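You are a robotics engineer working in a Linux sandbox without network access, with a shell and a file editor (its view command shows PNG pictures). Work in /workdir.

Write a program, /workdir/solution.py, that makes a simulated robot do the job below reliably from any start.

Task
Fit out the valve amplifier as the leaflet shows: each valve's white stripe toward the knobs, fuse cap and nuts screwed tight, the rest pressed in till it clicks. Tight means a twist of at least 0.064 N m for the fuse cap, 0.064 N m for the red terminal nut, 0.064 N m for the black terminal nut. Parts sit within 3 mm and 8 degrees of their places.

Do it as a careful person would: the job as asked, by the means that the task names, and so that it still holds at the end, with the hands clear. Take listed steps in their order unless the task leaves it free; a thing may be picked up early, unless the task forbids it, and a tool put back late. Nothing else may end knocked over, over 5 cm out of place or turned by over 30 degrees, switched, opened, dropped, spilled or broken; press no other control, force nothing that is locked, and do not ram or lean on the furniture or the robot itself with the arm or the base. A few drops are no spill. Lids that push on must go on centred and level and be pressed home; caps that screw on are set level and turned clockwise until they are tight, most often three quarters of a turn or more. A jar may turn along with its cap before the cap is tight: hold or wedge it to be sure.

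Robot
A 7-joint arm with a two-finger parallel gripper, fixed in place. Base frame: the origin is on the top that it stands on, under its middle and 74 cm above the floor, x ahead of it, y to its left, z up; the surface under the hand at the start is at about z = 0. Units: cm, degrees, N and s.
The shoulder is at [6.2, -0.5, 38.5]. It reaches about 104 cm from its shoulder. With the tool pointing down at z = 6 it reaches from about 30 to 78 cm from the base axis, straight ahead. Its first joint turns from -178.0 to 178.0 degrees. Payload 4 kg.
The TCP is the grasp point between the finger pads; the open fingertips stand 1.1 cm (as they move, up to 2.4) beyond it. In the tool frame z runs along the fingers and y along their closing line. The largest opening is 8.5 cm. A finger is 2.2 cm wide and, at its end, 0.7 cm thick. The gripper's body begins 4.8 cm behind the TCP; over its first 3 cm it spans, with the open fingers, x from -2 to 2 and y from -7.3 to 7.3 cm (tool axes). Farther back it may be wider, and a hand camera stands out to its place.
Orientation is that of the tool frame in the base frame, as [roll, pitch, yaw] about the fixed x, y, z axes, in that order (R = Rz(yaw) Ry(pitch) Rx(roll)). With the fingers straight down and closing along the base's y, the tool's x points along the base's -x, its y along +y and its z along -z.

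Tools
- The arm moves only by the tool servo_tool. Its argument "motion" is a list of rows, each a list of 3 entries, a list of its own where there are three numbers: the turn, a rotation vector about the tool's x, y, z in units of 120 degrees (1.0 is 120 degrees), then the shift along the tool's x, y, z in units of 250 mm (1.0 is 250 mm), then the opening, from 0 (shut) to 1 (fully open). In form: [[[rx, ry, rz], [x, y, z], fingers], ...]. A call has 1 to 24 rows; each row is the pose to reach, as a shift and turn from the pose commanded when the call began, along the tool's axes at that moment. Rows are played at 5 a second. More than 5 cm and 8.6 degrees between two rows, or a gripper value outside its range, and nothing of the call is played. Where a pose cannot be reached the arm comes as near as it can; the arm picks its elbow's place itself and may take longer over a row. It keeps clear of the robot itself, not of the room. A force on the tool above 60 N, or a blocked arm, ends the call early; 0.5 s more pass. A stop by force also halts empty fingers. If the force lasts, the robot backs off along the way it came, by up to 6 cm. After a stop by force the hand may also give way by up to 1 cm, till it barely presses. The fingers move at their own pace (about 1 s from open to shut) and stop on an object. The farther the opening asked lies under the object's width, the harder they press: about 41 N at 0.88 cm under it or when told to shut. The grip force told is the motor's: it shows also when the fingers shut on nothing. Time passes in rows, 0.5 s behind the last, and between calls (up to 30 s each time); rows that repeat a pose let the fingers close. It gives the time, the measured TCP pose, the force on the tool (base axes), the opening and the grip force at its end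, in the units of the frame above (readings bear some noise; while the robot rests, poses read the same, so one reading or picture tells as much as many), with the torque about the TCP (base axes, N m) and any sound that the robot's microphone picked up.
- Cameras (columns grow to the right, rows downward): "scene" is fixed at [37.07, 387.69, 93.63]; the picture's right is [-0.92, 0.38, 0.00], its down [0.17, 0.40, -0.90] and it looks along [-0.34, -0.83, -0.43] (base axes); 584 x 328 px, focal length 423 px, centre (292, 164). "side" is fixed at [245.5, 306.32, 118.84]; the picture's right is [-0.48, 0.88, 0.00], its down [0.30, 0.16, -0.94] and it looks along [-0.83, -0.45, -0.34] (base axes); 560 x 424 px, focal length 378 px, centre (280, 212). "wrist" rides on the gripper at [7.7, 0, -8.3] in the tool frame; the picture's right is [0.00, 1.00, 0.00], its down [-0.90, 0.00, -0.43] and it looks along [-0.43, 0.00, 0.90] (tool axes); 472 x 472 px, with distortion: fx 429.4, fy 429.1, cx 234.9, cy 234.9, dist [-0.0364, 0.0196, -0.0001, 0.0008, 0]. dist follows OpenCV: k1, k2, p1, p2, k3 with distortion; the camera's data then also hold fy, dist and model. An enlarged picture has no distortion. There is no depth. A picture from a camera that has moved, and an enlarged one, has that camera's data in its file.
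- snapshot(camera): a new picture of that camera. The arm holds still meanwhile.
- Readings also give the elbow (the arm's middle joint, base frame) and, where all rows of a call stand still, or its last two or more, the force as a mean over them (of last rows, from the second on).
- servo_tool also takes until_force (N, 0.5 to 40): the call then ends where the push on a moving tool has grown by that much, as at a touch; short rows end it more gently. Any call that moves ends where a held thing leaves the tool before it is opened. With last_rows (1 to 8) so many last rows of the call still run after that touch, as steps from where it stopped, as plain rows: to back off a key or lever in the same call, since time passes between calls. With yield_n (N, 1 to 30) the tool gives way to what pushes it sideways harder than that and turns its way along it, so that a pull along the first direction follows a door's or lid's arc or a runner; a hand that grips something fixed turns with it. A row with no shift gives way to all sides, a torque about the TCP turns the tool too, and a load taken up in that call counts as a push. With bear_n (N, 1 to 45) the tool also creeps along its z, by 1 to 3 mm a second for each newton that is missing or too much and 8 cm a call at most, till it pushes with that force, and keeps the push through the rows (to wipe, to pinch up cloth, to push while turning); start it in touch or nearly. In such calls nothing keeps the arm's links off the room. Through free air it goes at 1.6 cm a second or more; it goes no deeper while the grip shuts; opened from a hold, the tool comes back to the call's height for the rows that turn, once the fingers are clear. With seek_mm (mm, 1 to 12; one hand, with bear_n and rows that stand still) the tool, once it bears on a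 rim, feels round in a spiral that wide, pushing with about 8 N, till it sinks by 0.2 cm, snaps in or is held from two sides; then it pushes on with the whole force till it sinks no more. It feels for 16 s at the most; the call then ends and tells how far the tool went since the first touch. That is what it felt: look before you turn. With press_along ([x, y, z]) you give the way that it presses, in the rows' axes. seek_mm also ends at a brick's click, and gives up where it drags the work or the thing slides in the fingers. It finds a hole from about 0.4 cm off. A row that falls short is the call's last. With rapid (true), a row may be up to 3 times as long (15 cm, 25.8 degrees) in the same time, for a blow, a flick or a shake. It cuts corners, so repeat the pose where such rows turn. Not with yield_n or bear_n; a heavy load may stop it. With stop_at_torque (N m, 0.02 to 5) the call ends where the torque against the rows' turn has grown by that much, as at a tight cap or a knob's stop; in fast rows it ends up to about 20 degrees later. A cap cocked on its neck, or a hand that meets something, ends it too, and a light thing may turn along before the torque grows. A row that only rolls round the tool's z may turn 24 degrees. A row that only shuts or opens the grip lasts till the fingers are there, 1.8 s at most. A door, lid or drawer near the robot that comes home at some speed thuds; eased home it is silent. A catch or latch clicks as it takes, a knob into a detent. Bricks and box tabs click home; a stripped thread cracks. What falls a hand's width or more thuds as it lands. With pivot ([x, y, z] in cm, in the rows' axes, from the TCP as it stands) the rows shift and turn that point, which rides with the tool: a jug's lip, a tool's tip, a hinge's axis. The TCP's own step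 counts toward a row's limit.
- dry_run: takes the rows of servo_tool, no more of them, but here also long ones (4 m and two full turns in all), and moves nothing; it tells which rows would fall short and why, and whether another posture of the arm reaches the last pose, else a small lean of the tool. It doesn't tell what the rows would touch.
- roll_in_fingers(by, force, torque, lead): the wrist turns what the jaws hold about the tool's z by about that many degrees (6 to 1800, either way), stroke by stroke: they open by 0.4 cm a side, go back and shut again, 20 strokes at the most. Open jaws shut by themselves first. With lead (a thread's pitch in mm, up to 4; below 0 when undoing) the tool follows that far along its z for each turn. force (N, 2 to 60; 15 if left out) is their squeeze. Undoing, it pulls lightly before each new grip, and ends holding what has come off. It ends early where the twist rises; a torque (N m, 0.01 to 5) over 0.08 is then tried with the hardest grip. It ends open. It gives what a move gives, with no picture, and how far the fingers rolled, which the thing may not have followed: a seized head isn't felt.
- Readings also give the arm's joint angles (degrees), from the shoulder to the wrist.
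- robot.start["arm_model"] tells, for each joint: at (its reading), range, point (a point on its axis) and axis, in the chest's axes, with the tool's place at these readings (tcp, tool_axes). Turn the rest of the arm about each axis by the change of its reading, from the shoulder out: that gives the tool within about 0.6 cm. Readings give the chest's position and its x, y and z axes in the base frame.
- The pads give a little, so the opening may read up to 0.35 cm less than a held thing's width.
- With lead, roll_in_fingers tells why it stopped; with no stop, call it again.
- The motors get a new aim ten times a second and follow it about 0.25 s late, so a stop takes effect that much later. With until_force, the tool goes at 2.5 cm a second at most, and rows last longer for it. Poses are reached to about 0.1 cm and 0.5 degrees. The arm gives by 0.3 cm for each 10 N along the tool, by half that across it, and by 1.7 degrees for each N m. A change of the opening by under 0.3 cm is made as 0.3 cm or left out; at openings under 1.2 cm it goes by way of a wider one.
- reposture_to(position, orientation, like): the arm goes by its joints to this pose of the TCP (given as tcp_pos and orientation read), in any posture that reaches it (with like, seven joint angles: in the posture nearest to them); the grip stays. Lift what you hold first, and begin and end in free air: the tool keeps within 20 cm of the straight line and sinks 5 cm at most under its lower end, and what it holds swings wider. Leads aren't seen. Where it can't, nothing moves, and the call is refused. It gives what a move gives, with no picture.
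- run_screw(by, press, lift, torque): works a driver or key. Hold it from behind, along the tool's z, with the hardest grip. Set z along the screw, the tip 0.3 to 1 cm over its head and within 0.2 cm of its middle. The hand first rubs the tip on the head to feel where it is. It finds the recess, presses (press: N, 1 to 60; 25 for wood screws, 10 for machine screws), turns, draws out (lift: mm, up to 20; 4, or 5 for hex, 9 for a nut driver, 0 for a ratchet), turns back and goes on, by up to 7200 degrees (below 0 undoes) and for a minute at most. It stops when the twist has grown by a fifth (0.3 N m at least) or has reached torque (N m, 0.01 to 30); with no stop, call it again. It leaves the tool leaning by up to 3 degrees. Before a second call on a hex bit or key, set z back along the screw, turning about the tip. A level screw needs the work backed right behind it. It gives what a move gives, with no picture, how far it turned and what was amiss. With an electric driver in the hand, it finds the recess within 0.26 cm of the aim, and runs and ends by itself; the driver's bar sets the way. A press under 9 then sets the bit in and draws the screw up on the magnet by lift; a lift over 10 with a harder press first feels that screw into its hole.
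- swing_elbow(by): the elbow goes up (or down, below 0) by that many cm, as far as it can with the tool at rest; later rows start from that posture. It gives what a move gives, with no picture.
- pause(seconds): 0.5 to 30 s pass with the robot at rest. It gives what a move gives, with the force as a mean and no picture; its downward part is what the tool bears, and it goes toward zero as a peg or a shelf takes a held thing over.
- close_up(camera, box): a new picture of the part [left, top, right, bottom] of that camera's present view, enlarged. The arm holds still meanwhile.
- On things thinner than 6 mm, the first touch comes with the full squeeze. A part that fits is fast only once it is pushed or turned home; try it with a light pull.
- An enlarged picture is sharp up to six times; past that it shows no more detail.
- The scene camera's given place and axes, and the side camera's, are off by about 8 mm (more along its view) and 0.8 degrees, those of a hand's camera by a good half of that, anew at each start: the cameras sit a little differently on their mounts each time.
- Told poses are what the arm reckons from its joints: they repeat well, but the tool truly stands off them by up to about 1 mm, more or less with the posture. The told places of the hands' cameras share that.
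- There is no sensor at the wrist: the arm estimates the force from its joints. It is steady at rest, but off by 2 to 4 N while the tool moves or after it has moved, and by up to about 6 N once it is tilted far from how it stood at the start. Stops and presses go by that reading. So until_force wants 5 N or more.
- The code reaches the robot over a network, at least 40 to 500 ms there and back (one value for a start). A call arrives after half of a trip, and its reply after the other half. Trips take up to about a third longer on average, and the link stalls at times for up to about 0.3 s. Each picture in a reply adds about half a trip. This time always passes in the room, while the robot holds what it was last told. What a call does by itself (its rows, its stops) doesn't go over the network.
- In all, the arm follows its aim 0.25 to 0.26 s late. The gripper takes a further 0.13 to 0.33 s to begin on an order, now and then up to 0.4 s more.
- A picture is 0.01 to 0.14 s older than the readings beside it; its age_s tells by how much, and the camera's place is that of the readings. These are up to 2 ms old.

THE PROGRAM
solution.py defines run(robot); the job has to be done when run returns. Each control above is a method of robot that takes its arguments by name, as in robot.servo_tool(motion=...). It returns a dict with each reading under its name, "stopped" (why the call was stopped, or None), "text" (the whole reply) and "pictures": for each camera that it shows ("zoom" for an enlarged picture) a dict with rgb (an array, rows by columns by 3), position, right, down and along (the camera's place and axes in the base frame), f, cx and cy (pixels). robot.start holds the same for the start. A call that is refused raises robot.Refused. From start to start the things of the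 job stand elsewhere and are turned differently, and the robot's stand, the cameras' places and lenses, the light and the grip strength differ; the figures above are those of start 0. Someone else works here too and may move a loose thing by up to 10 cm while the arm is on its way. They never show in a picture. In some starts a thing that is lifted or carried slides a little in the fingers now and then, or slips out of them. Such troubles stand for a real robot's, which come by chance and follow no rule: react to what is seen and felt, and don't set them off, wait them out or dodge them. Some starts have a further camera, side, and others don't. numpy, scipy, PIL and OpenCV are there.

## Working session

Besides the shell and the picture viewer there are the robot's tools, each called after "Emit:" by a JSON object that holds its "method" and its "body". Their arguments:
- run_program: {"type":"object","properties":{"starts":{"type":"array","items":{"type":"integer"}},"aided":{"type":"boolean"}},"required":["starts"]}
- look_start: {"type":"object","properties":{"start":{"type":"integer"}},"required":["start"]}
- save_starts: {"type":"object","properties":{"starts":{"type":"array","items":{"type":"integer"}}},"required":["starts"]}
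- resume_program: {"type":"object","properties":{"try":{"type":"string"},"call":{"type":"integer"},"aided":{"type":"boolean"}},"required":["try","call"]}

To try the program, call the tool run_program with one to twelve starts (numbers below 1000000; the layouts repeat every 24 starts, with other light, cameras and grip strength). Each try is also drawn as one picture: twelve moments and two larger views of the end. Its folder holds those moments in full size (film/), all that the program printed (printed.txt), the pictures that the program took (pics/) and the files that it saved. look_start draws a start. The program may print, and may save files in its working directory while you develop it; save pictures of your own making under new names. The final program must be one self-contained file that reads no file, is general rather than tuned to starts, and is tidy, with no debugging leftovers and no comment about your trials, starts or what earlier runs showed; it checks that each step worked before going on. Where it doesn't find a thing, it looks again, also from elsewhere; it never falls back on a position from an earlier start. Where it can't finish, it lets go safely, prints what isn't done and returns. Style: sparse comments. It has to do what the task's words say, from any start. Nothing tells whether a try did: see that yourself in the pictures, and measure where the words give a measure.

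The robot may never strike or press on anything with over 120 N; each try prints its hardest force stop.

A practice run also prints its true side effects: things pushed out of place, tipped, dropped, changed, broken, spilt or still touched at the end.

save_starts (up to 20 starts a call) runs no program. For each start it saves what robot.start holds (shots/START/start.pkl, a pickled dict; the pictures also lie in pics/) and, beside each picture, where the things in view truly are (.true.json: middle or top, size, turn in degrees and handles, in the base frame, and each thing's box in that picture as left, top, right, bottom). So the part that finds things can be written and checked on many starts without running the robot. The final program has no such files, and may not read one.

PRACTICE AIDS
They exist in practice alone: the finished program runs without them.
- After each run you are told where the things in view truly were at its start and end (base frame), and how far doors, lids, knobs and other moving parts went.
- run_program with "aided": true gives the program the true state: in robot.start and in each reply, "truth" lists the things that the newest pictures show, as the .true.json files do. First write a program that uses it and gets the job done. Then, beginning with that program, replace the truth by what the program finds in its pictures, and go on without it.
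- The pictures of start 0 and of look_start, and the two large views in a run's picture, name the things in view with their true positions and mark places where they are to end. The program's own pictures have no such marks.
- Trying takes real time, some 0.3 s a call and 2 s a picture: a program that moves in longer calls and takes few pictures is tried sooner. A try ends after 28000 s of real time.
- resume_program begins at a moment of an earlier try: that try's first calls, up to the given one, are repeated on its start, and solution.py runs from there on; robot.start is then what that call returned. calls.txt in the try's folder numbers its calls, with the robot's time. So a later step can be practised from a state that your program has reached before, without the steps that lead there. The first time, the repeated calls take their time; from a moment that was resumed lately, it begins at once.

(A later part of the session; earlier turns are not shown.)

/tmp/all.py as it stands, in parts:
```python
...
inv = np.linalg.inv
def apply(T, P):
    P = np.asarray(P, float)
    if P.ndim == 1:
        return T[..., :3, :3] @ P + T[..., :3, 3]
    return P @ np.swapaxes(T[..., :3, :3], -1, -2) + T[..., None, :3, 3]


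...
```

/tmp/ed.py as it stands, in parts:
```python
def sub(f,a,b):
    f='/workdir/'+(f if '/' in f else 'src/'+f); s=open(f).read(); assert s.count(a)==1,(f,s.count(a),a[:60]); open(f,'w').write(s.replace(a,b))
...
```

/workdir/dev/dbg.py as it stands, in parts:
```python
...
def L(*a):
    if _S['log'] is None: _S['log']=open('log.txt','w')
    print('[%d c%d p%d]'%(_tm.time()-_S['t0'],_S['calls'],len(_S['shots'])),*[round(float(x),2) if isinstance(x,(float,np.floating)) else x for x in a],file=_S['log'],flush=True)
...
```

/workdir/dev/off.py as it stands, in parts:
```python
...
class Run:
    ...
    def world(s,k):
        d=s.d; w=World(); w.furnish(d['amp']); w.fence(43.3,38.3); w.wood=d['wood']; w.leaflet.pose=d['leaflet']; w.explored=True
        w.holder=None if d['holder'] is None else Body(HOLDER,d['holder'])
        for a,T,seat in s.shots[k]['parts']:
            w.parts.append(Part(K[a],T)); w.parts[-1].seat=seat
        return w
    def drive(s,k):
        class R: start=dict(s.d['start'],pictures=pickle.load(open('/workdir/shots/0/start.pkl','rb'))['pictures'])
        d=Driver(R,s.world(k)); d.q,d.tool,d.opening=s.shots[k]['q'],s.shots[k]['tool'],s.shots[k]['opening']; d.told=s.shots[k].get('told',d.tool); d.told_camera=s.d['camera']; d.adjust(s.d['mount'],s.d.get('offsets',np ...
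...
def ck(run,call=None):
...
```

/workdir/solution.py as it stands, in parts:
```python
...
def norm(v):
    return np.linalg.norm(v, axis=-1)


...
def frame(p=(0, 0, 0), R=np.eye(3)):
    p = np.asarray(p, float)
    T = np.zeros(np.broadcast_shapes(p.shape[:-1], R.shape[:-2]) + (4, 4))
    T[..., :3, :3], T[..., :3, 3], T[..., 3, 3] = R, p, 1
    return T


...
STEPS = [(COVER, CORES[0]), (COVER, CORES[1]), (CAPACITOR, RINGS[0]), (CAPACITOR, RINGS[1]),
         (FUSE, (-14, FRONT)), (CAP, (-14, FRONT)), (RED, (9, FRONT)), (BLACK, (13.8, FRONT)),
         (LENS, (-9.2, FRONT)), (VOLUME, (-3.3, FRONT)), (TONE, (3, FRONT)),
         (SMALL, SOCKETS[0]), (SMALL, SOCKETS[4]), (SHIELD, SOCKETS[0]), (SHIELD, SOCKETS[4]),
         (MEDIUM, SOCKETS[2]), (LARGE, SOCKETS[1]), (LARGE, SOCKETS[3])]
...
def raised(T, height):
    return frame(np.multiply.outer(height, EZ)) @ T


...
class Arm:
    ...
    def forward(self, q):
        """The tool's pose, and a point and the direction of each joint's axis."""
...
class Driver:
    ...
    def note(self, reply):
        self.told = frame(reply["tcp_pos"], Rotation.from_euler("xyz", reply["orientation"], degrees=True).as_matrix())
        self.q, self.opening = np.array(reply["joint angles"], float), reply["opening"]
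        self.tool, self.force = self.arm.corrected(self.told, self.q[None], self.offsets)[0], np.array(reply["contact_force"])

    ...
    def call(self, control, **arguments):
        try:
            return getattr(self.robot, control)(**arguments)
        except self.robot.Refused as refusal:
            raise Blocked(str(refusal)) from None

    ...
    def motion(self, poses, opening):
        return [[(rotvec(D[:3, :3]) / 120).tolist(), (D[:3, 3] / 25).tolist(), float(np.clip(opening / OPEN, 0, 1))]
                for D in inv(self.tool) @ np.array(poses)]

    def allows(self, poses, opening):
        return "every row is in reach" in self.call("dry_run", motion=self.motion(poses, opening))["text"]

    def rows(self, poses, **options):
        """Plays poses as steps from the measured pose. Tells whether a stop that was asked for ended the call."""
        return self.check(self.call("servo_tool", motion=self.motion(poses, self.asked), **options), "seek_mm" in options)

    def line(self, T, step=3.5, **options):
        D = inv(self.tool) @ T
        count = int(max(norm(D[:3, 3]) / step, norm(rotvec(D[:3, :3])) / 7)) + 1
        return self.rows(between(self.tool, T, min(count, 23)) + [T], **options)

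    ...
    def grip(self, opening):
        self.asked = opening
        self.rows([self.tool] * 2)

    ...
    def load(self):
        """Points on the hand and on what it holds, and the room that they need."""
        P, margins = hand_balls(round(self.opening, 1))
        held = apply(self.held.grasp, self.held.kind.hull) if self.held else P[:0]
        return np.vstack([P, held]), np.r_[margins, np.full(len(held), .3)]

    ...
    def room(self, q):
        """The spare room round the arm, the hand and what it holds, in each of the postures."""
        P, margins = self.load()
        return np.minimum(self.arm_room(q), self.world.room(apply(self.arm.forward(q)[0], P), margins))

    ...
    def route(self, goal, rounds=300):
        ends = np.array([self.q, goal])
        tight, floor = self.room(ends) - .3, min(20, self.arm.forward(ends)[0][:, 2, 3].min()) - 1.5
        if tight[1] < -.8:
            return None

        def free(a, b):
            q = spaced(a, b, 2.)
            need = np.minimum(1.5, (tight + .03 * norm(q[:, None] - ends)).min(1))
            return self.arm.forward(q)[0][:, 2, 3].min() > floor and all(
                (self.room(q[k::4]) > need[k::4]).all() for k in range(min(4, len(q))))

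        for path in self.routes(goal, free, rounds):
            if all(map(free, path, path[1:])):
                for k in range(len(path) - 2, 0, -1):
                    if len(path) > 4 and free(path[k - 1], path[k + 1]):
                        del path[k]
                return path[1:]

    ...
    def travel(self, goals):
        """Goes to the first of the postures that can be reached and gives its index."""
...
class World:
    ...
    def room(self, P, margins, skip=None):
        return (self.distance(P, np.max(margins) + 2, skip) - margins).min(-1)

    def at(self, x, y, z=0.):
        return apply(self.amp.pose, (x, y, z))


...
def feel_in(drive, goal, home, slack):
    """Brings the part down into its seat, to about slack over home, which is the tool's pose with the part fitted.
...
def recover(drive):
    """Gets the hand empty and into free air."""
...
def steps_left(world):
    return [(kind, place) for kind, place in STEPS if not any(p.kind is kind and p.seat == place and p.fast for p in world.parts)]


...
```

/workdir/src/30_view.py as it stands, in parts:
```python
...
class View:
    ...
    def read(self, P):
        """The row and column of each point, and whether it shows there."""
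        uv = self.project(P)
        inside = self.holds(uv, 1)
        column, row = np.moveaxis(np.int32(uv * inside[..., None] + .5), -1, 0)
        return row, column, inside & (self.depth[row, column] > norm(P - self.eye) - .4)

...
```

```bash
cd /workdir; cat dev/off.py dev/dbg.py dev/under.py dev/build.sh; sed -n 70,84p runs/042_start155/log.txt | cut -c1-260; sed -n 385,402p runs/042_start155/calls.txt | cut -c1-260
```

```text
import glob,pickle,sys,time,os
for f in sorted(glob.glob('/workdir/src/*.py')): exec(compile(open(f).read(),f,'exec'))
np.set_printoptions(precision=2,suppress=True,linewidth=170)
RUN={int(d.split('start')[1]):d for d in glob.glob('/workdir/runs/018_*')+glob.glob('/workdir/runs/019_*')+glob.glob('/workdir/runs/020_*')}
def load(n,cal=True):
    d=pickle.load(open(RUN[n]+'/data.pkl','rb')); m=np.zeros(6)
    if cal: d['amp'],m=pickle.load(open('/workdir/dev/cal.pkl','rb'))[n]
    d['mount']=m
    T=[]
    for t in d['truth']:
        if not any(u['name']==t['name'] and norm(np.subtract(u['centre'],t['centre']))<1 for u in T): T.append(t)
    d['truth']=T
    return d
def sheet(ims,n,f='/workdir/pics/t.png'):
    ims=[np.ascontiguousarray(np.clip(i,0,255).astype('u1')) for i in ims]
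    while len(ims)%n: ims.append(0*ims[0])
    cv2.imwrite(f,np.vstack([np.hstack(ims[i:i+n]) for i in range(0,len(ims),n)])[...,::-1])
K={k.name:k for k in KINDS}
class Run:
    def __init__(s,r):
        s.dir=glob.glob('/workdir/runs/%s*'%r)[0]; s.d=pickle.load(open(s.dir+'/data.pkl','rb')); s.shots=s.d['shots']; x=s.shots[0]; p=x['pic']
        s.d.setdefault('camera',inv(x['tool'])@frame(p['position'],Rotation.from_matrix(np.array([p['right'],p['down'],p['along']]).T).as_matrix()))
        s.arm=Arm(s.d['start'])
    def view(s,k):
        x=s.shots[k]; p=dict(x['pic']); p['rgb']=cv2.imdecode(p['rgb'],1)
        class D: told=x.get('told',x['tool']); q=x['q']; opening=x['opening']; tool=s.arm.corrected(told,q[None],s.d.get('offsets',0))[0]; camera=s.d['camera']@twist(s.d['mount'])
        return View(p,D)
    def world(s,k):
        d=s.d; w=World(); w.furnish(d['amp']); w.fence(43.3,38.3); w.wood=d['wood']; w.leaflet.pose=d['leaflet']; w.explored=True
        w.holder=None if d['holder'] is None else Body(HOLDER,d['holder'])
        for a,T,seat in s.shots[k]['parts']:
            w.parts.append(Part(K[a],T)); w.parts[-1].seat=seat
        return w
    def drive(s,k):
        class R: start=dict(s.d['start'],pictures=pickle.load(open('/workdir/shots/0/start.pkl','rb'))['pictures'])
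        d=Driver(R,s.world(k)); d.q,d.tool,d.opening=s.shots[k]['q'],s.shots[k]['tool'],s.shots[k]['opening']; d.told=s.shots[k].get('told',d.tool); d.told_camera=s.d['camera']; d.adjust(s.d['mount'],s.d.get('offsets',np.zeros(7)),[]); return d
    def show(s,ks,n=4,size=380,over=True,gain=1):
        ims=[]
        for k in ks:
            v=s.view(k); im=np.ascontiguousarray(cv2.resize(np.float32(v.rgb)*gain,(size,size))); x=s.shots[k]
            if over:
                for a,T in [(a,T) for a,T,_ in x['parts']]+([(x['held'][0],x['tool']@x['held'][1])] if x['held'] else []):
                    for p in outline(v,K[a].solids,T,[],.5)[1]: cv2.circle(im,tuple(np.int32(p*size/v.rgb.shape[0])),1,(255,255,0),-1)
            cv2.putText(im,str(k),(4,16),0,.55,(0,255,0),2); ims.append(im)
        sheet(ims,n)
import io,zlib
def ck(run,call=None):
    f=sorted(glob.glob('/workdir/runs/%s/ck*'%run)); f=f[-1] if call is None else [x for x in f if int(x[-4:])<=call][-1]
    class U(pickle.Unpickler):
        def persistent_load(s,p): return K[p[1]] if p[0]=='K' else None if p[0]=='R' else globals()[p[1]]
    d=U(io.BytesIO(zlib.decompress(open(f,'rb').read()))).load()
    for p in d.world.parts: p.solids=p.kind.solids
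    d.world.__dict__.setdefault('bench',d.world.fixed(d.world.cells+.3*EZ)>.3)
    for a,b in World().__dict__.items(): d.world.__dict__.setdefault(a,b)
    return d
def note_slip(*a): note_slip.last=a
def note_mouth(p,d,u): print("  mouth",np.array(d),u)
import pickle as _pk, time as _tm, traceback as _tb
np.set_printoptions(precision=2,suppress=True,linewidth=200)
_S=dict(shots=[],t0=_tm.time(),log=None,drive=None,calls=0,truth=[],depth=0)
def L(*a):
    if _S['log'] is None: _S['log']=open('log.txt','w')
    print('[%d c%d p%d]'%(_tm.time()-_S['t0'],_S['calls'],len(_S['shots'])),*[round(float(x),2) if isinstance(x,(float,np.floating)) else x for x in a],file=_S['log'],flush=True)
class _R:
    def __init__(s,r): s.r=r; s.Refused=r.Refused; s.start=r.start
    def __getattr__(s,n):
        f=getattr(s.r,n)
        def g(**k):
            try: r=f(**k)
            except s.Refused as e: 
                d=_S['drive']
                if n!='reposture_to': L('REFUSED',n,str(e)[:200])
                elif np.abs(d.q-k['like']).max()<15:
                    T=d.arm.forward(np.array([k['like']]))[0][0]; D=inv(d.tool)@T
                    t=s.r.dry_run(motion=[[(rotvec(D[:3,:3])/120).tolist(),(D[:3,3]/25).tolist(),min(1,d.asked/OPEN)]])['text']
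                    L('REFUSED',d.q.round(),np.round(k['like']),d.tool[:3,3].round(),np.round(k['position']),T[:3,2],t[:30].replace('\n',' '),str(e)[:200])
                raise
            _S['calls']+=1; d=_S['drive']
            if n=='close_up':
                p=dict(r['pictures']['zoom']); p['rgb']=cv2.imencode('.jpg',p['rgb'],[1,97])[1]
                _S['shots'].append(dict(pic=p,told=d.told,tool=d.tool,opening=d.opening,q=d.q,truth=r.get('truth'),held=d.held and (d.held.kind.name,d.held.grasp),parts=[(q.kind.name,q.pose,q.seat) for q in d.world.parts],call=_S['calls']))
                _S['truth']=r.get('truth') or []
            else:
                ex=[l[:150] for l in r['text'].split('\n') if l.split(':')[0] not in('time_s','tcp_pos','orientation','contact_force','ft_torque','opening','grip_force','joint angles','elbow','chest position','chest axes') and not l.startswith(('joints allow','mean','stops so far','hardest press'))]
                hp=[l for l in r['text'].split('\n') if 'hardest' in l]
                if hp!=_S.get('hp') and hp: _S['hp']=hp; L('  HP',*[h[:120] for h in hp])
                if n=='dry_run': 'every row is in' in r['text'] or L('   dry_run',r['text'][:120].replace('\n',' '))
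                elif ex or (set(k)-{'motion','position','orientation','like'} and r['stopped']): L('    ',n,{a:b for a,b in k.items() if a in('until_force','bear_n')},r['tcp_pos'],'F',r['contact_force'],'w',r['opening'],*ex)
            return r
        return g
def _tr(part):
    T=[t for t in _S['truth'] if t['name']==part.kind.name]
    if T:
        t=min(T,key=lambda t:norm(part.middle-t['centre'])); return 'err',part.middle-t['centre'],'tilt',round(part.tilt,1),t['tilt'],'yaw',round(heading(part.pose[:3,0]),1),t['yaw']
    return (part.middle,round(part.tilt,1))
def _wrap(name,after):
    f=globals()[name]
    def g(*a,**k):
        r=f(*a,**k); after(r,*a,**k); return r
    globals()[name]=g
def _pl(p,*a,**k):
    if p: L(' plan %.1f'%p.cost,'goal',p.goal.pose[:3,3],round(p.goal.tilt),'hold',p.hold.tool[:3,3],'lean %d/%d'%(angle(p.taking.tool[:3,2],-EZ),angle(p.leaving.tool[:3,2],-EZ)),'open',p.taking.opening-p.hold.width,p.leaving.opening-p.hold.width)
_wrap('plan',_pl)
_wrap('examine',lambda r,d,g,k:L('EXAMINE',k.name,g.middle,*(('score',r.score,*_tr(r),r.keyed) if r else ['NONE'])))
_wrap('refit',lambda r,w,p,v,s,l,t:L('   refit',p.kind.name,s,'share',r,*_tr(p)))
_wrap('stripe_angle',lambda r,p,v:L('   stripe',r and np.array(r)))
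_wrap('take',lambda r,d,p,pl:L(' took w',d.opening,pl.hold.width))
_wrap('sight_amplifier',lambda r,d:L('  amp shift',apply(r@inv(d.world.amp.pose),d.held.middle*[1,1,0])-d.held.middle*[1,1,0]))
_wrap('feel_in',lambda r,d,k,h,s:L('  felt in',d.tool[:3,3]-h[:3,3],'F',d.force,d.heard))
_wrap('way_out',lambda r,d,p:L(' way_out',r and (round(angle(r[0][:3,2],-EZ)),r[1].round(1))))
_wrap('look_everywhere',lambda r,d:L('SURVEY'))
_wrap('replan',lambda r,d,g:L(' replan',r and r.cost))
_wrap('free_turn',lambda r,*a:L('  free turn',np.array(r)))
_wrap('get_to_know',lambda r,d:L('KNOWN',d.mount,d.offsets,[round((s.centre-s.extent)[k],1) for k,s in enumerate(d.world.walls.solids[:2])],[(p.kind.name,p.middle.round().tolist(),round(p.tilt),round(float(p.score),2)) for p in d.world.parts]))
def note_slip(x,best,still):
    p=_S['drive'].held; L('  inhand SLID' if best>max(still+.06,.15+.1*norm(x)) else '  inhand',x*[1,15,1],best,still,len(p.imprint.points),*_tr(p))
def note_mouth(p,d,u): L('  mouth',p.kind.name,np.array(d),u)
def note_turn(d,t,s,a,h): L('   turned',t,d.tool[2,3],s and round(a),'h',h)
def note_press(d): L('   press',d.held and d.held.kind.name,d.tool[2,3],d.force[2],d.heard)
def note_push(d,p,pushed,e): L('  PUSHED',p.kind.name,pushed,d.heard,'excess',e)
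def note_home(d,c,h): L('  athome',d.held.kind.name,c,d.tool[2,3]-h[2,3])
def note_fit(d,p,done):
    d.picture(p.middle,p.kind.height+6); g=Part(p.kind,d.world.amp.pose@frame((*p.seat,p.kind.home))); L('FITTED',p.kind.name,done,'dz',p.pose[2,3]-g.pose[2,3],*_tr(g))
def note_trouble(d,t): L('TROUBLE',str(t)[:200])
import os as _os,glob as _gl,io as _io,zlib as _zl
class _P(_pk.Pickler):
    def persistent_id(s,o):
        if isinstance(o,Kind): return ('K',o.name)
        if isinstance(o,_R): return ('R',)
        if type(o) in (Part,Body,World,Clutter,Round,Block,Arm,View,Driver,Imprint) : return None
        if isinstance(o,type) and o.__name__ in globals() and globals()[o.__name__] is o: return ('T',o.__name__)
class _U(_pk.Unpickler):
    def persistent_load(s,p): return [k for k in KINDS if k.name==p[1]][0] if p[0]=='K' else _S['R'] if p[0]=='R' else globals()[p[1]]
class _Late(BaseException): pass
_adv=advance
def advance(d,kind,place,tries):
    if _tm.time()-_S['t0']>globals().get('LIMIT',9000): raise _Late()
    b=_io.BytesIO(); _P(b).dump(d); open('ck%04d'%_S['calls'],'wb').write(_zl.compress(b.getvalue(),1)); L('STEP',kind.name,place)
    return _adv(d,kind,place,tries)
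_run=run; _D=Driver.__init__
def _init(s,robot,world):
    if globals().get('RESUME'):
        r,c=RESUME; d=_U(_io.BytesIO(_zl.decompress(open(_gl.glob('/workdir/runs/%s/ck%04d'%(r,c))[0],'rb').read()))).load()
        s.__dict__.update(d.__dict__)
        if not hasattr(s,'offsets'): s.offsets=np.zeros(7); s.told_camera=s.camera; s.camera=s.camera@twist(s.mount); s.first.pose=np.eye(4); s.world.leaflet.solids=LEAFLET
        s.note(robot.start); _S['calls']=c
        for p in s.world.parts: p.solids=p.kind.solids
        s.world.__dict__.setdefault('bench',s.world.fixed(s.world.cells+.3*EZ)>.3)
        for a,b in World().__dict__.items(): s.world.__dict__.setdefault(a,b)
        globals()['get_to_know']=lambda d:None
    else: _D(s,robot,world)
    _S['drive']=s
Driver.__init__=_init
def run(robot):
    _S['R']=_R(robot)
    try: _run(_S['R'])
    except (Exception,_Late): L(_tb.format_exc()); print(_tb.format_exc()[-60:])
    finally:
        d=_S['drive']; L('END'); _pk.dump(dict(shots=_S['shots'],mount=d.mount,offsets=d.offsets,camera=d.told_camera,amp=d.world.amp and d.world.amp.pose,wood=d.world.wood,leaflet=d.world.leaflet and d.world.leaflet.pose,holder=d.world.holder and d.world.holder.pose,start={k:v for k,v in robot.start.items() if k!='pictures'}),open('data.pkl','wb'))
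LIMIT=2600; _rg=np.random.default_rng(int(_tm.time()*1000)%100000)
_work=work
def work(drive):
    w=drive.world; n=int(abs(drive.mount[0]*1e6))%1000
    try: n=_S['R'].start['truth'] and int(_os.getcwd().split('start')[-1].split('/')[0])
    except Exception: pass
    cases=[(RED,0,12.3),(CAPACITOR,90,13.2),(BLACK,90,12.3),(LENS,0,12.4),(TONE,0,12.8),(SMALL,90,13)]
    for j in range(3):
        kind,tilt,r=cases[(n+j)%6]; part=fetch(drive,kind); done=False
        for th in (45,-45,30,-30,-60,-75):
            v=Part(kind,turn(EZ,th)@frame((r,0,0))@turn(EZ,90)@kind.rest(tilt)); w.parts.append(v); out=way_out(drive,v); w.parts.remove(v)
            if not out or norm(out[1])<6: continue
            touch,pull,posture=out; goal=Part(kind,frame(pull)@v.pose); way=plan(drive,part,[goal])
            if not way: continue
            L('CASE',kind.name,tilt,th,v.middle); take(drive,part,way); set_down(drive,way)
            drive.gape(0); drive.travel([posture]); drive.grip(0); T=frame(pull)@touch
            drive.line(raised(T,.4)@frame(-9*EZ)); drive.line(raised(T,.4),1); lower(drive,raised(T,-.8),6,.1); drive.line(down_by(drive,.15)); L('touch',drive.tool[:3,3]-T[:3,3],drive.force)
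            drive.line(frame(-pull)@drive.tool,.6); L('dragged',drive.force); drive.line(raised(touch,.4)); drive.line(drive.tool@frame(-9*EZ))
            w.parts.remove(part); w.tumbled.add(kind); w.fallen=kind,goal.middle*[1,1,0]; done=True; break
        if done:
            STEPS[:]=[s for s in STEPS if s[0] is kind][:1]
            _work(drive); break
    globals()['carry']=_dcarry; STEPS[:]=_ALL; _work(drive)
_ALL=[STEPS[k] for k in _rg.permutation([2,5,6,7,8,9,10,11])]
_dropped={}; _carry=carry
def _dcarry(drive,way,height):
    k=drive.held.kind
    if not _dropped.get(k) and way.goal.seat:
        _dropped[k]=1
        drive.line(raised(drive.tool,way.taking.rise)); drive.travel(way.leaving.postures)
        a=(drive.world.at(*_rg.uniform([-16,-8],[16,8]))-drive.tool[:3,3])*[1,1,0]; a*=min(1,7/norm(a)); P=[frame(a*j/3)@drive.tool for j in (1,2,3)]
        if drive.world.room(apply(np.array(P),drive.load()[0]),drive.load()[1]).min()>.5 and drive.allows(P,drive.asked):
            drive.rows(P); L('DROP',k.name,apply(inv(drive.world.amp.pose),drive.tool[:3,3]))
            r=drive.call('servo_tool',motion=drive.motion([drive.tool]*3,drive.held.width+.8)); drive.note(r); drive.grip(drive.asked)
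    return _carry(drive,way,height)
def screw_on(drive,goal,home):
    feel_in(drive,goal,home,goal.kind.thread[0]+.12); return True
#!/bin/bash
# usage: dev/build.sh [extra files]
cd /workdir; cat src/*.py "$@" > /tmp/all.py
python3 - "$@" <<'P'
import glob,sys
parts=[open(f).read().strip('\n') for f in sorted(glob.glob('/workdir/src/*.py'))+sys.argv[1:]]
open('/workdir/solution.py','w').write('\n\n\n'.join(parts)+'\n')
P
python3 -m py_compile solution.py; rm -rf __pycache__
[530 c269 p59] EXAMINE lamp lens [16.99 37.32  0.75] score 1.05 err [0.01 0.02 0.01] tilt 0.0 0 yaw -0.0 -72.0 False
[536 c269 p59]  plan 3.4 goal [24.19 28.25  6.12] 0 hold [-0.    0.    2.94] lean 0/0 open 2.2 2.2
[545 c273 p60]    refit lamp lens 0.2 share 1.0 err [0.06 0.04 0.02] tilt 0.0 0 yaw -0.0 -72.0
[552 c282 p61]  took w 1.76 1.8
[569 c295 p61] DROP lamp lens [-6.95 -0.14 16.36]
[571 c297 p61] TROUBLE the lamp lens slipped out
[656 c338 p80] SURVEY
[656 c338 p80] STEP lamp lens (-9.2, -6.8)
[751 c375 p98] SURVEY
[1090 c398 p104]   HP stops so far: 1, the hardest at 62 N
[1090 c398 p104]      reposture_to {} [17.56, -21.5, 125.22] F [-1.9, 10.5, -4.3] w 8.51 stopped: the force on the tool passed its limit at 62 N (the readings are from after the stop); the commanded pose is now the measured one
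[1170 c445 p124] SURVEY
[1369 c497 p134] END
385 965.4 s close_up
386 968.6 s reposture_to
387 970.8 s reposture_to
388 971.0 s close_up
389 975.1 s reposture_to
390 976.4 s reposture_to
391 976.7 s close_up
392 980.2 s reposture_to
393 980.4 s close_up
394 1018.6 s reposture_to
395 1021.9 s reposture_to
396 1025.2 s reposture_to
397 1028.6 s reposture_to
398 1031.3 s reposture_to
399 1034.6 s reposture_to
400 1037.4 s reposture_to
401 1040.1 s reposture_to
402 1044.0 s reposture_to
```

```bash
cd /workdir; ls runs/042_start155 | head -30; python3 - <<'P'
import cv2,glob,numpy as np
fs=sorted(glob.glob('/workdir/runs/042_start155/film/*'));print(len(fs),fs[:3])
a=cv2.imread('/workdir/start0/pics/000_scene.png'); b=cv2.imread('/workdir/start0/pics/000_side.png')
c=cv2.imread(fs[0]); print(a.shape,b.shape,c.shape)
H=424
r=lambda i:cv2.resize(i,(int(i.shape[1]*H/i.shape[0]),H))
cv2.imwrite('/workdir/pics/t.png',np.hstack([r(b),r(c)]))
P
```

```text
calls.txt
ck0117
ck0163
ck0215
ck0264
ck0338
data.pkl
film
film.png
log.txt
pics
printed.txt
solution.py
12 ['/workdir/runs/042_start155/film/00_0s.png', '/workdir/runs/042_start155/film/01_43s.png', '/workdir/runs/042_start155/film/02_106s.png']
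(328, 584, 3) (424, 560, 3) (400, 640, 3)
```

View /workdir/pics/t.png

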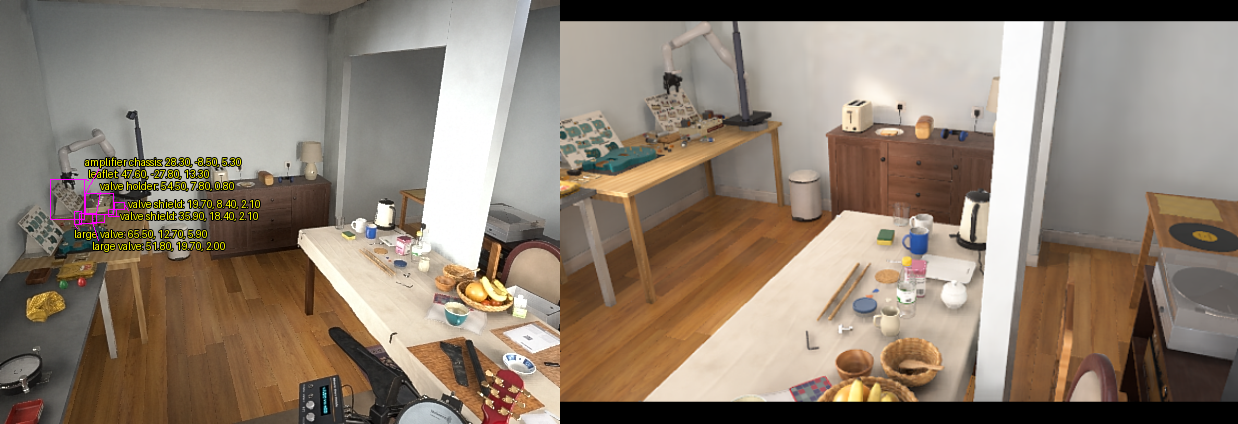

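```bash
cd /workdir; export OMP_NUM_THREADS=1 OPENBLAS_NUM_THREADS=1; cat runs/042_start155/printed.txt | head; python3 - <<'P'
exec(open('/workdir/dev/off.py').read())
r=Run('042_start155'); amp=r.d['amp']; print(amp.round(1))
print(apply(inv(amp),[17.56,-21.5,125.2]))
for k in (102,103,104,105): x=r.shots[k]; print(k,x['call'],x['q'].round(),x['tool'][:3,3].round())
d=ck('042_start155'); print([(s.centre-s.extent).round(1) for s in d.world.walls.solids])
P
grep -n "stopped" runs/0[34]*/log.txt | grep -i "reposture" | cut -c1-200 | head -20
```

```text
Stopped: no lamp lens is in sight.
Not done: lamp lens, red terminal nut, small knob, capacitor, large knob, black terminal nut, fuse cap
[[ 0.   1.  -0.  31. ]
 [-1.   0.   0.  19.1]
 [ 0.   0.   1.   0.1]
 [ 0.   0.   0.   1. ]]
[ 40.55 -13.46 125.13]
102 391 [ 60.  54.  -1. 106. -12.  58. -14.] [13. 26. 10.]
103 393 [89. 58. -2. 96. -1. 68. 31.] [ 4. 29. 10.]
104 404 [ 76.  58.   1. 106. -24.  61.  44.] [ 2. 27.  9.]
105 407 [ 96.  68. -33.  89.  20.  78.  24.] [-9. 26.  9.]
[array([  43.4, -150. ,    0. ]), array([-150. ,   38.4,    0. ]), array([-150.,  -50.,    0.])]
runs/032_start36/log.txt:254:[1613 c783 p120]      reposture_to {} [24.06, -38.56, 19.92] F [3.8, -2.4, 1.4] w 1.21 heard: thud stopped: the held thing left the tool; the commanded pose is now the mea
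runs/032_start42/log.txt:621:[3965 c2055 p175]      reposture_to {} [5.36, 44.06, 29.81] F [2.7, -0.1, 0.2] w 2.92 heard: thud stopped: the held thing left the tool; the commanded pose is now the meas
runs/032_start72/log.txt:426:[2347 c1290 p196]      reposture_to {} [26.54, 20.91, 21.15] F [1.1, -1.9, -0.3] w 2.92 heard: thud stopped: the held thing left the tool; the commanded pose is now the me
runs/039_start101/log.txt:407:[2156 c1190 p162]      reposture_to {} [48.58, 37.36, 16.18] F [-0.5, 0.4, -0.4] w 4.06 stopped: the held thing left the tool; the commanded pose is now the measured one
runs/042_start155/log.txt:80:[1090 c398 p104]      reposture_to {} [17.56, -21.5, 125.22] F [-1.9, 10.5, -4.3] w 8.51 stopped: the force on the tool passed its limit at 62 N (the readings are from aft
```

```bash
cd /workdir; cat dev/ed.py; python3 - <<'P'
exec(open('/workdir/dev/ed.py').read())
sub('40_arm','''        tight, floor = self.room(ends) - .3, min(20, self.arm.forward(ends)[0][:, 2, 3].min()) - 1.5
''','''        tight, heights = self.room(ends) - .3, self.arm.forward(ends)[0][:, 2, 3]
        floor, ceiling = min(20, *heights) - 1.5, max(55, *heights) + 12
''')
sub('40_arm','''            need = np.minimum(1.5, (tight + .03 * norm(q[:, None] - ends)).min(1))
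            return self.arm.forward(q)[0][:, 2, 3].min() > floor and all(
''','''            need, z = np.minimum(1.5, (tight + .03 * norm(q[:, None] - ends)).min(1)), self.arm.forward(q)[0][:, 2, 3]
            return floor < z.min() and z.max() < ceiling and all(
''')
P
cat > dev/deck.py <<'P'
LIMIT=2700; _rg=np.random.default_rng(int(_tm.time()*1000)%100000)
STEPS[:]=[STEPS[k] for k in _rg.permutation([2,5,6,7,8,9,10,11])]
_dropped={}; _carry=carry
def carry(drive,way,height):
    k=drive.held.kind
    if not _dropped.get(k) and way.goal.seat:
        _dropped[k]=1
        drive.line(raised(drive.tool,way.taking.rise)); drive.travel(way.leaving.postures)
        a=(drive.world.at(*_rg.uniform([-16,-8],[16,8]))-drive.tool[:3,3])*[1,1,0]; a*=min(1,7/norm(a)); P=[frame(a*j/3)@drive.tool for j in (1,2,3)]
        if drive.world.room(apply(np.array(P),drive.load()[0]),drive.load()[1]).min()>.5 and drive.allows(P,drive.asked):
            drive.rows(P); L('DROP',k.name,apply(inv(drive.world.amp.pose),drive.tool[:3,3]))
            r=drive.call('servo_tool',motion=drive.motion([drive.tool]*3,drive.held.width+.8)); drive.note(r); drive.grip(drive.asked)
    return _carry(drive,way,height)
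def screw_on(drive,goal,home):
    feel_in(drive,goal,home,goal.kind.thread[0]+.12); return True
_work=work
def work(drive):
    while STEPS:
        try: return _work(drive)
        except Missing as e:
            L('MISSING',e); STEPS.remove(steps_left(drive.world)[0]); recover(drive)
P
dev/build.sh dev/dbg.py dev/deck.py; grep -n "ceiling" solution.py
```

```text
def sub(f,a,b):
    f='/workdir/'+(f if '/' in f else 'src/'+f); s=open(f).read(); assert s.count(a)==1,(f,s.count(a),a[:60]); open(f,'w').write(s.replace(a,b))
def fn(f,start,end,new):
    f='/workdir/'+(f if '/' in f else 'src/'+f); s=open(f).read(); assert s.count(start)==1,(f,s.count(start),start); i=s.index(start); j=s.index(end,i+len(start)) if end else len(s); open(f,'w').write(s[:i]+new+s[j:])
Traceback (most recent call last):
  File "<stdin>", line 2, in <module>
  File "<string>", line 2, in sub
FileNotFoundError: [Errno 2] No such file or directory: '/workdir/src/40_arm'
```

```bash
cd /workdir; python3 - <<'P'
exec(open('/workdir/dev/ed.py').read())
sub('40_arm.py','''        tight, floor = self.room(ends) - .3, min(20, self.arm.forward(ends)[0][:, 2, 3].min()) - 1.5
''','''        tight, heights = self.room(ends) - .3, self.arm.forward(ends)[0][:, 2, 3]
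        floor, ceiling = min(20, *heights) - 1.5, max(55, *heights) + 12
''')
sub('40_arm.py','''            need = np.minimum(1.5, (tight + .03 * norm(q[:, None] - ends)).min(1))
            return self.arm.forward(q)[0][:, 2, 3].min() > floor and all(
''','''            need, z = np.minimum(1.5, (tight + .03 * norm(q[:, None] - ends)).min(1)), self.arm.forward(q)[0][:, 2, 3]
            return floor < z.min() and z.max() < ceiling and all(
''')
P
dev/build.sh dev/dbg.py dev/deck.py; grep -n "ceiling" solution.py
```

```text
902:        floor, ceiling = min(20, *heights) - 1.5, max(55, *heights) + 12
909:            return floor < z.min() and z.max() < ceiling and all(
```

Emit:
{"method": "run_program", "body": {"starts": [157,158,159,160,161,162], "aided": true}}

```text
start 157: the program ran to its end; ended at 2427 s after 860 calls; force stops 0; side effects: none; picture: runs/043_start157/film.png
truly, at the start (base frame, cm): fuse middle [34.4, 42.2, 1.6], turned -90.0 degrees; transformer cover middle [35.4, -14.9, 2.9], turned 71.0 degrees; lamp lens middle [28.0, 41.1, 0.8], turned 131.0 degrees; small knob middle [45.0, 17.4, 0.9], turned 56.0 degrees; small valve middle [40.4, 59.9, 1.4], turned -92.0 degrees; valve shield middle [11.7, 32.1, 2.1], turned -165.0 degrees; valve shield middle [6.9, 53.1, 2.1], turned -167.0 degrees; medium valve middle [24.3, 49.1, 1.8], turned 43.0 degrees; large valve middle [50.5, 43.8, 2.0], turned 96.0 degrees; large valve middle [51.2, 51.4, 2.0], turned 101.0 degrees; amplifier chassis middle [31.0, 19.0, 5.3], turned -90.0 degrees; leaflet middle [58.4, 19.0, 13.3], turned -90.0 degrees; valve holder middle [38.0, 49.0, 0.8], turned -90.0 degrees
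truly, at the end (base frame, cm): fuse middle [34.4, 42.2, 1.6], turned -90.0 degrees; transformer cover middle [35.4, -14.9, 2.9], turned 71.0 degrees; capacitor middle [37.2, 23.0, 8.7], turned 166.0 degrees; capacitor middle [41.2, -3.3, 1.8], turned -154.0 degrees; fuse cap middle [25.7, -2.7, 1.2], turned 142.0 degrees; red terminal nut middle [28.5, 17.0, 6.5], turned 54.0 degrees; black terminal nut middle [13.0, 42.9, 0.9], turned -90.0 degrees; lamp lens middle [28.0, 41.1, 0.8], turned 131.0 degrees; large knob middle [19.4, -5.8, 0.9], turned 123.0 degrees; small knob middle [45.0, 17.4, 0.9], turned 56.0 degrees; small valve middle [40.4, 59.9, 1.4], turned -92.0 degrees; valve shield middle [11.7, 32.1, 2.1], turned -165.0 degrees; valve shield middle [6.9, 53.1, 2.1], turned -167.0 degrees; medium valve middle [24.3, 49.1, 1.8], turned 43.0 degrees; large valve middle [50.5, 43.8, 2.0], turned 96.0 degrees; large valve middle [51.2, 51.4, 2.0], turned 101.0 degrees
Not done: red terminal nut, small knob, lamp lens, fuse cap, small valve, large knob

start 158: the program ran to its end; ended at 2614 s after 1135 calls; force stops 0; side effects: none; picture: runs/043_start158/film.png
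truly, at the start (base frame, cm): fuse middle [45.3, 9.2, 1.6], turned -133.0 degrees; transformer cover middle [18.1, -36.0, 2.9], turned -69.0 degrees; transformer cover middle [24.2, -48.4, 2.9], turned -25.0 degrees; lamp lens middle [66.4, 4.1, 0.8], turned 106.0 degrees; small valve middle [50.2, -1.2, 1.4], turned -124.0 degrees; valve shield middle [31.8, 27.6, 2.1], turned 127.0 degrees; valve shield middle [42.3, 18.8, 4.9], turned -120.0 degrees; large valve middle [68.7, -6.2, 2.0], turned -72.0 degrees; large valve middle [23.2, 15.2, 2.0], turned 87.0 degrees; leaflet middle [47.6, -27.8, 13.3], turned -135.0 degrees; valve holder middle [52.5, 11.7, 0.8], turned -133.0 degrees; amplifier chassis middle [28.3, -8.5, 5.3], turned -135.0 degrees; thumb wheel middle [68.9, 13.8, 0.4], turned -135.0 degrees; thumb wheel middle [64.7, 18.0, 0.4], turned -135.0 degrees
truly, at the end (base frame, cm): fuse middle [45.3, 9.2, 1.6], turned -133.0 degrees; transformer cover middle [15.9, -29.2, 2.9], turned -67.0 degrees; transformer cover middle [24.2, -48.4, 2.9], turned -25.0 degrees; capacitor middle [37.5, -18.3, 1.8], turned -120.0 degrees; capacitor middle [35.5, -10.1, 8.7], turned 16.0 degrees; fuse cap middle [33.4, 6.2, 8.7], turned -142.0 degrees; red terminal nut middle [17.1, -10.1, 7.5], turned -58.0 degrees; black terminal nut middle [13.7, -13.5, 7.5], turned -76.0 degrees; lamp lens middle [30.0, 2.8, 6.7], turned 75.0 degrees; large knob middle [25.8, -1.4, 6.7], turned 106.0 degrees; small knob middle [21.4, -5.8, 6.7], turned 165.0 degrees; small valve middle [37.3, 1.1, 10.1], turned -135.0 degrees; small valve middle [50.2, -1.2, 1.4], turned -124.0 degrees; valve shield middle [31.8, 27.6, 2.1], turned 127.0 degrees; valve shield middle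 [42.3, 18.8, 4.9], turned -120.0 degrees; medium valve middle [40.4, 10.3, 5.0], turned -28.0 degrees

start 159: the program ran to its end; ended at 2717 s after 1191 calls; force stops 0; side effects: none; picture: runs/043_start159/film.png
truly, at the start (base frame, cm): fuse middle [50.6, 2.0, 1.6], turned -135.0 degrees; transformer cover middle [10.7, -45.4, 2.9], turned -136.0 degrees; lamp lens middle [49.6, 18.9, 0.8], turned -5.0 degrees; small valve middle [44.9, 14.5, 4.2], turned -150.0 degrees; small valve middle [47.7, 8.4, 1.4], turned -65.0 degrees; valve shield middle [51.0, 30.4, 2.1], turned 74.0 degrees; valve shield middle [31.0, 15.6, 2.1], turned 45.0 degrees; medium valve middle [72.9, 7.4, 1.8], turned -131.0 degrees; large valve middle [64.8, -6.3, 2.0], turned 174.0 degrees; large valve middle [70.7, -1.5, 2.0], turned -176.0 degrees; valve holder middle [58.0, 4.2, 0.8], turned -135.0 degrees; amplifier chassis middle [31.8, -12.0, 5.3], turned -135.0 degrees; leaflet middle [49.4, -30.4, 13.3], turned -133.0 degrees; switch tip middle [63.2, 19.4, 0.9], turned -135.0 degrees; orange knob middle [59.0, 23.6, 0.8], turned -135.0 degrees
truly, at the end (base frame, cm): fuse middle [50.6, 2.0, 1.6], turned -135.0 degrees; transformer cover middle [20.6, -37.0, 2.9], turned -26.0 degrees; transformer cover middle [10.7, -45.4, 2.9], turned -136.0 degrees; capacitor middle [39.0, -13.6, 8.7], turned -1.0 degrees; fuse cap middle [36.9, 2.7, 8.7], turned 120.0 degrees; red terminal nut middle [20.6, -13.6, 7.5], turned -28.0 degrees; black terminal nut middle [17.3, -17.0, 7.5], turned -156.0 degrees; lamp lens middle [33.5, -0.7, 6.7], turned 105.0 degrees; large knob middle [34.0, -10.2, 7.2], turned -37.0 degrees; small knob middle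 [24.9, -9.4, 6.7], turned 16.0 degrees; small valve middle [44.9, 14.5, 4.2], turned -150.0 degrees; small valve middle [40.9, -2.4, 10.1], turned -134.0 degrees; valve shield middle [51.0, 30.4, 2.1], turned 74.0 degrees; valve shield middle [31.0, 15.6, 2.1], turned 45.0 degrees; medium valve middle [72.9, 7.4, 1.8], turned -131.0 degrees; large valve middle [64.8, -6.3, 2.0], turned 174.0 degrees

start 160: the program ran to its end; ended at 2389 s after 1121 calls; force stops 0; side effects: none; picture: runs/043_start160/film.png
truly, at the start (base frame, cm): transformer cover middle [22.3, -48.3, 2.9], turned 44.0 degrees; lamp lens middle [44.2, -10.9, 0.8], turned -175.0 degrees; small valve middle [58.3, 6.8, 4.6], turned 47.0 degrees; valve shield middle [35.9, 32.4, 2.1], turned 78.0 degrees; valve shield middle [46.8, 19.0, 2.1], turned 156.0 degrees; medium valve middle [18.1, 7.5, 1.8], turned -85.0 degrees; large valve middle [69.7, 4.9, 2.0], turned 119.0 degrees; large valve middle [62.3, -5.8, 2.0], turned -108.0 degrees; valve holder middle [50.9, 4.2, 0.8], turned -135.0 degrees; thumb wheel middle [65.4, 10.2, 0.4], turned -135.0 degrees; thumb wheel middle [61.2, 14.5, 0.4], turned -135.0 degrees; switch tip middle [56.1, 19.4, 0.9], turned -135.0 degrees; tailpiece middle [67.3, 16.4, 0.6], turned -135.0 degrees; cap nut middle [60.3, 23.5, 0.8], turned -135.0 degrees; guitar bridge middle [71.3, 20.3, 0.7], turned -135.0 degrees; leaflet middle [44.1, -31.4, 13.3], turned -135.0 degrees
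truly, at the end (base frame, cm): fuse middle [43.6, 2.0, 1.6], turned -135.0 degrees; transformer cover middle [5.3, -24.9, 2.9], turned -12.0 degrees; transformer cover middle [22.3, -48.3, 2.9], turned 44.0 degrees; capacitor middle [32.0, -13.6, 8.7], turned -15.0 degrees; fuse cap middle [29.8, 2.7, 8.7], turned -63.0 degrees; red terminal nut middle [13.6, -13.6, 7.5], turned -95.0 degrees; black terminal nut middle [10.2, -17.0, 7.5], turned -90.0 degrees; lamp lens middle [26.4, -0.7, 6.7], turned -98.0 degrees; large knob middle [22.3, -4.9, 6.7], turned 140.0 degrees; small knob middle [17.8, -9.4, 6.7], turned 90.0 degrees; small valve middle [33.8, -2.4, 10.1], turned -135.0 degrees; valve shield middle [35.9, 32.4, 2.1], turned 78.0 degrees; valve shield middle [46.8, 19.0, 2.1], turned 156.0 degrees; medium valve middle [18.1, 7.5, 1.8], turned -85.0 degrees; large valve middle [69.7, 4.9, 2.0], turned 119.0 degrees; large valve middle [62.3, -5.8, 2.0], turned -108.0 degrees

start 161: the program ran to its end; ended at 2082 s after 1028 calls; force stops 0; side effects: none; picture: runs/043_start161/film.png
truly, at the start (base frame, cm): fuse middle [47.8, 4.1, 1.6], turned -137.0 degrees; transformer cover middle [20.5, -37.8, 2.9], turned 156.0 degrees; transformer cover middle [30.9, -50.9, 2.9], turned 149.0 degrees; lamp lens middle [42.1, 7.2, 0.8], turned -150.0 degrees; small valve middle [46.5, 16.8, 1.4], turned -12.0 degrees; valve shield middle [45.6, 32.9, 2.1], turned 108.0 degrees; valve shield middle [22.5, 5.8, 2.1], turned 75.0 degrees; medium valve middle [40.5, 24.2, 1.8], turned -60.0 degrees; large valve middle [65.1, -4.7, 2.0], turned 162.0 degrees; large valve middle [41.2, -22.3, 2.0], turned -64.0 degrees; leaflet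 middle [51.2, -31.4, 13.3], turned -135.0 degrees; valve holder middle [55.2, 6.1, 0.8], turned -137.0 degrees; amplifier chassis middle [31.8, -12.0, 5.3], turned -135.0 degrees
truly, at the end (base frame, cm): fuse middle [47.8, 4.1, 1.6], turned -137.0 degrees; transformer cover middle [20.5, -37.8, 2.9], turned 156.0 degrees; transformer cover middle [30.9, -50.9, 2.9], turned 149.0 degrees; capacitor middle [39.0, -13.6, 8.7], turned -120.0 degrees; fuse cap middle [36.9, 2.7, 8.7], turned -96.0 degrees; red terminal nut middle [20.6, -13.6, 7.5], turned 150.0 degrees; black terminal nut middle [17.2, -17.0, 7.5], turned -149.0 degrees; lamp lens middle [33.5, -0.7, 6.7], turned -45.0 degrees; large knob middle [29.3, -4.9, 6.7], turned 142.0 degrees; small knob middle [24.9, -9.3, 6.7], turned 16.0 degrees; small valve middle [40.8, -2.4, 10.1], turned -135.0 degrees; small valve middle [46.5, 16.8, 1.4], turned -12.0 degrees; valve shield middle [45.6, 32.9, 2.1], turned 108.0 degrees; valve shield middle [22.5, 5.8, 2.1], turned 75.0 degrees; medium valve middle [40.5, 24.2, 1.8], turned -60.0 degrees; large valve middle [65.1, -4.7, 2.0], turned 162.0 degrees

start 162: the program ran to its end; ended at 832 s after 273 calls; force stops 0; side effects: none; picture: runs/043_start162/film.png
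truly, at the start (base frame, cm): fuse middle [35.8, 39.5, 1.6], turned -94.0 degrees; transformer cover middle [36.6, -9.7, 2.9], turned -103.0 degrees; transformer cover middle [40.6, -23.6, 2.9], turned 39.0 degrees; small valve middle [30.0, 47.1, 1.4], turned -7.0 degrees; valve shield middle [14.7, 56.0, 2.1], turned -82.0 degrees; valve shield middle [10.2, 25.7, 2.1], turned 42.0 degrees; medium valve middle [24.7, 44.1, 1.8], turned -1.0 degrees; large valve middle [48.6, 53.7, 2.0], turned -3.0 degrees; large valve middle [52.1, 43.5, 2.0], turned -49.0 degrees; amplifier chassis middle [31.0, 14.0, 5.3], turned -90.0 degrees; leaflet middle [58.4, 14.0, 13.3], turned -90.0 degrees; valve holder middle [39.8, 46.0, 0.8], turned -94.0 degrees
truly, at the end (base frame, cm): fuse middle [36.8, 39.4, 1.6], turned -93.0 degrees; transformer cover middle [36.6, -9.7, 2.9], turned -103.0 degrees; transformer cover middle [40.6, -23.6, 2.9], turned 39.0 degrees; capacitor middle [32.3, -21.3, 3.1], turned -77.0 degrees; fuse cap middle [24.6, -18.4, 1.2], turned -120.0 degrees; black terminal nut middle [18.1, 20.3, 0.9], turned 59.0 degrees; small knob middle [45.9, -12.8, 0.9], turned -128.0 degrees; small valve middle [15.8, 37.9, 1.4], turned -161.0 degrees; small valve middle [30.0, 47.1, 1.4], turned -7.0 degrees; valve shield middle [14.7, 56.0, 2.1], turned -82.0 degrees; valve shield middle [29.1, 38.2, 2.1], turned 60.0 degrees; medium valve middle [24.7, 44.4, 1.8], turned -30.0 degrees; large valve middle [48.6, 53.7, 2.0], turned -3.0 degrees; large valve middle [52.1, 43.5, 2.0], turned -49.0 degrees; amplifier chassis middle [31.0, 14.0, 5.3], turned -90.0 degrees
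Not done: black terminal nut, red terminal nut, lamp lens, small valve, small knob, capacitor, large knob, fuse cap
```

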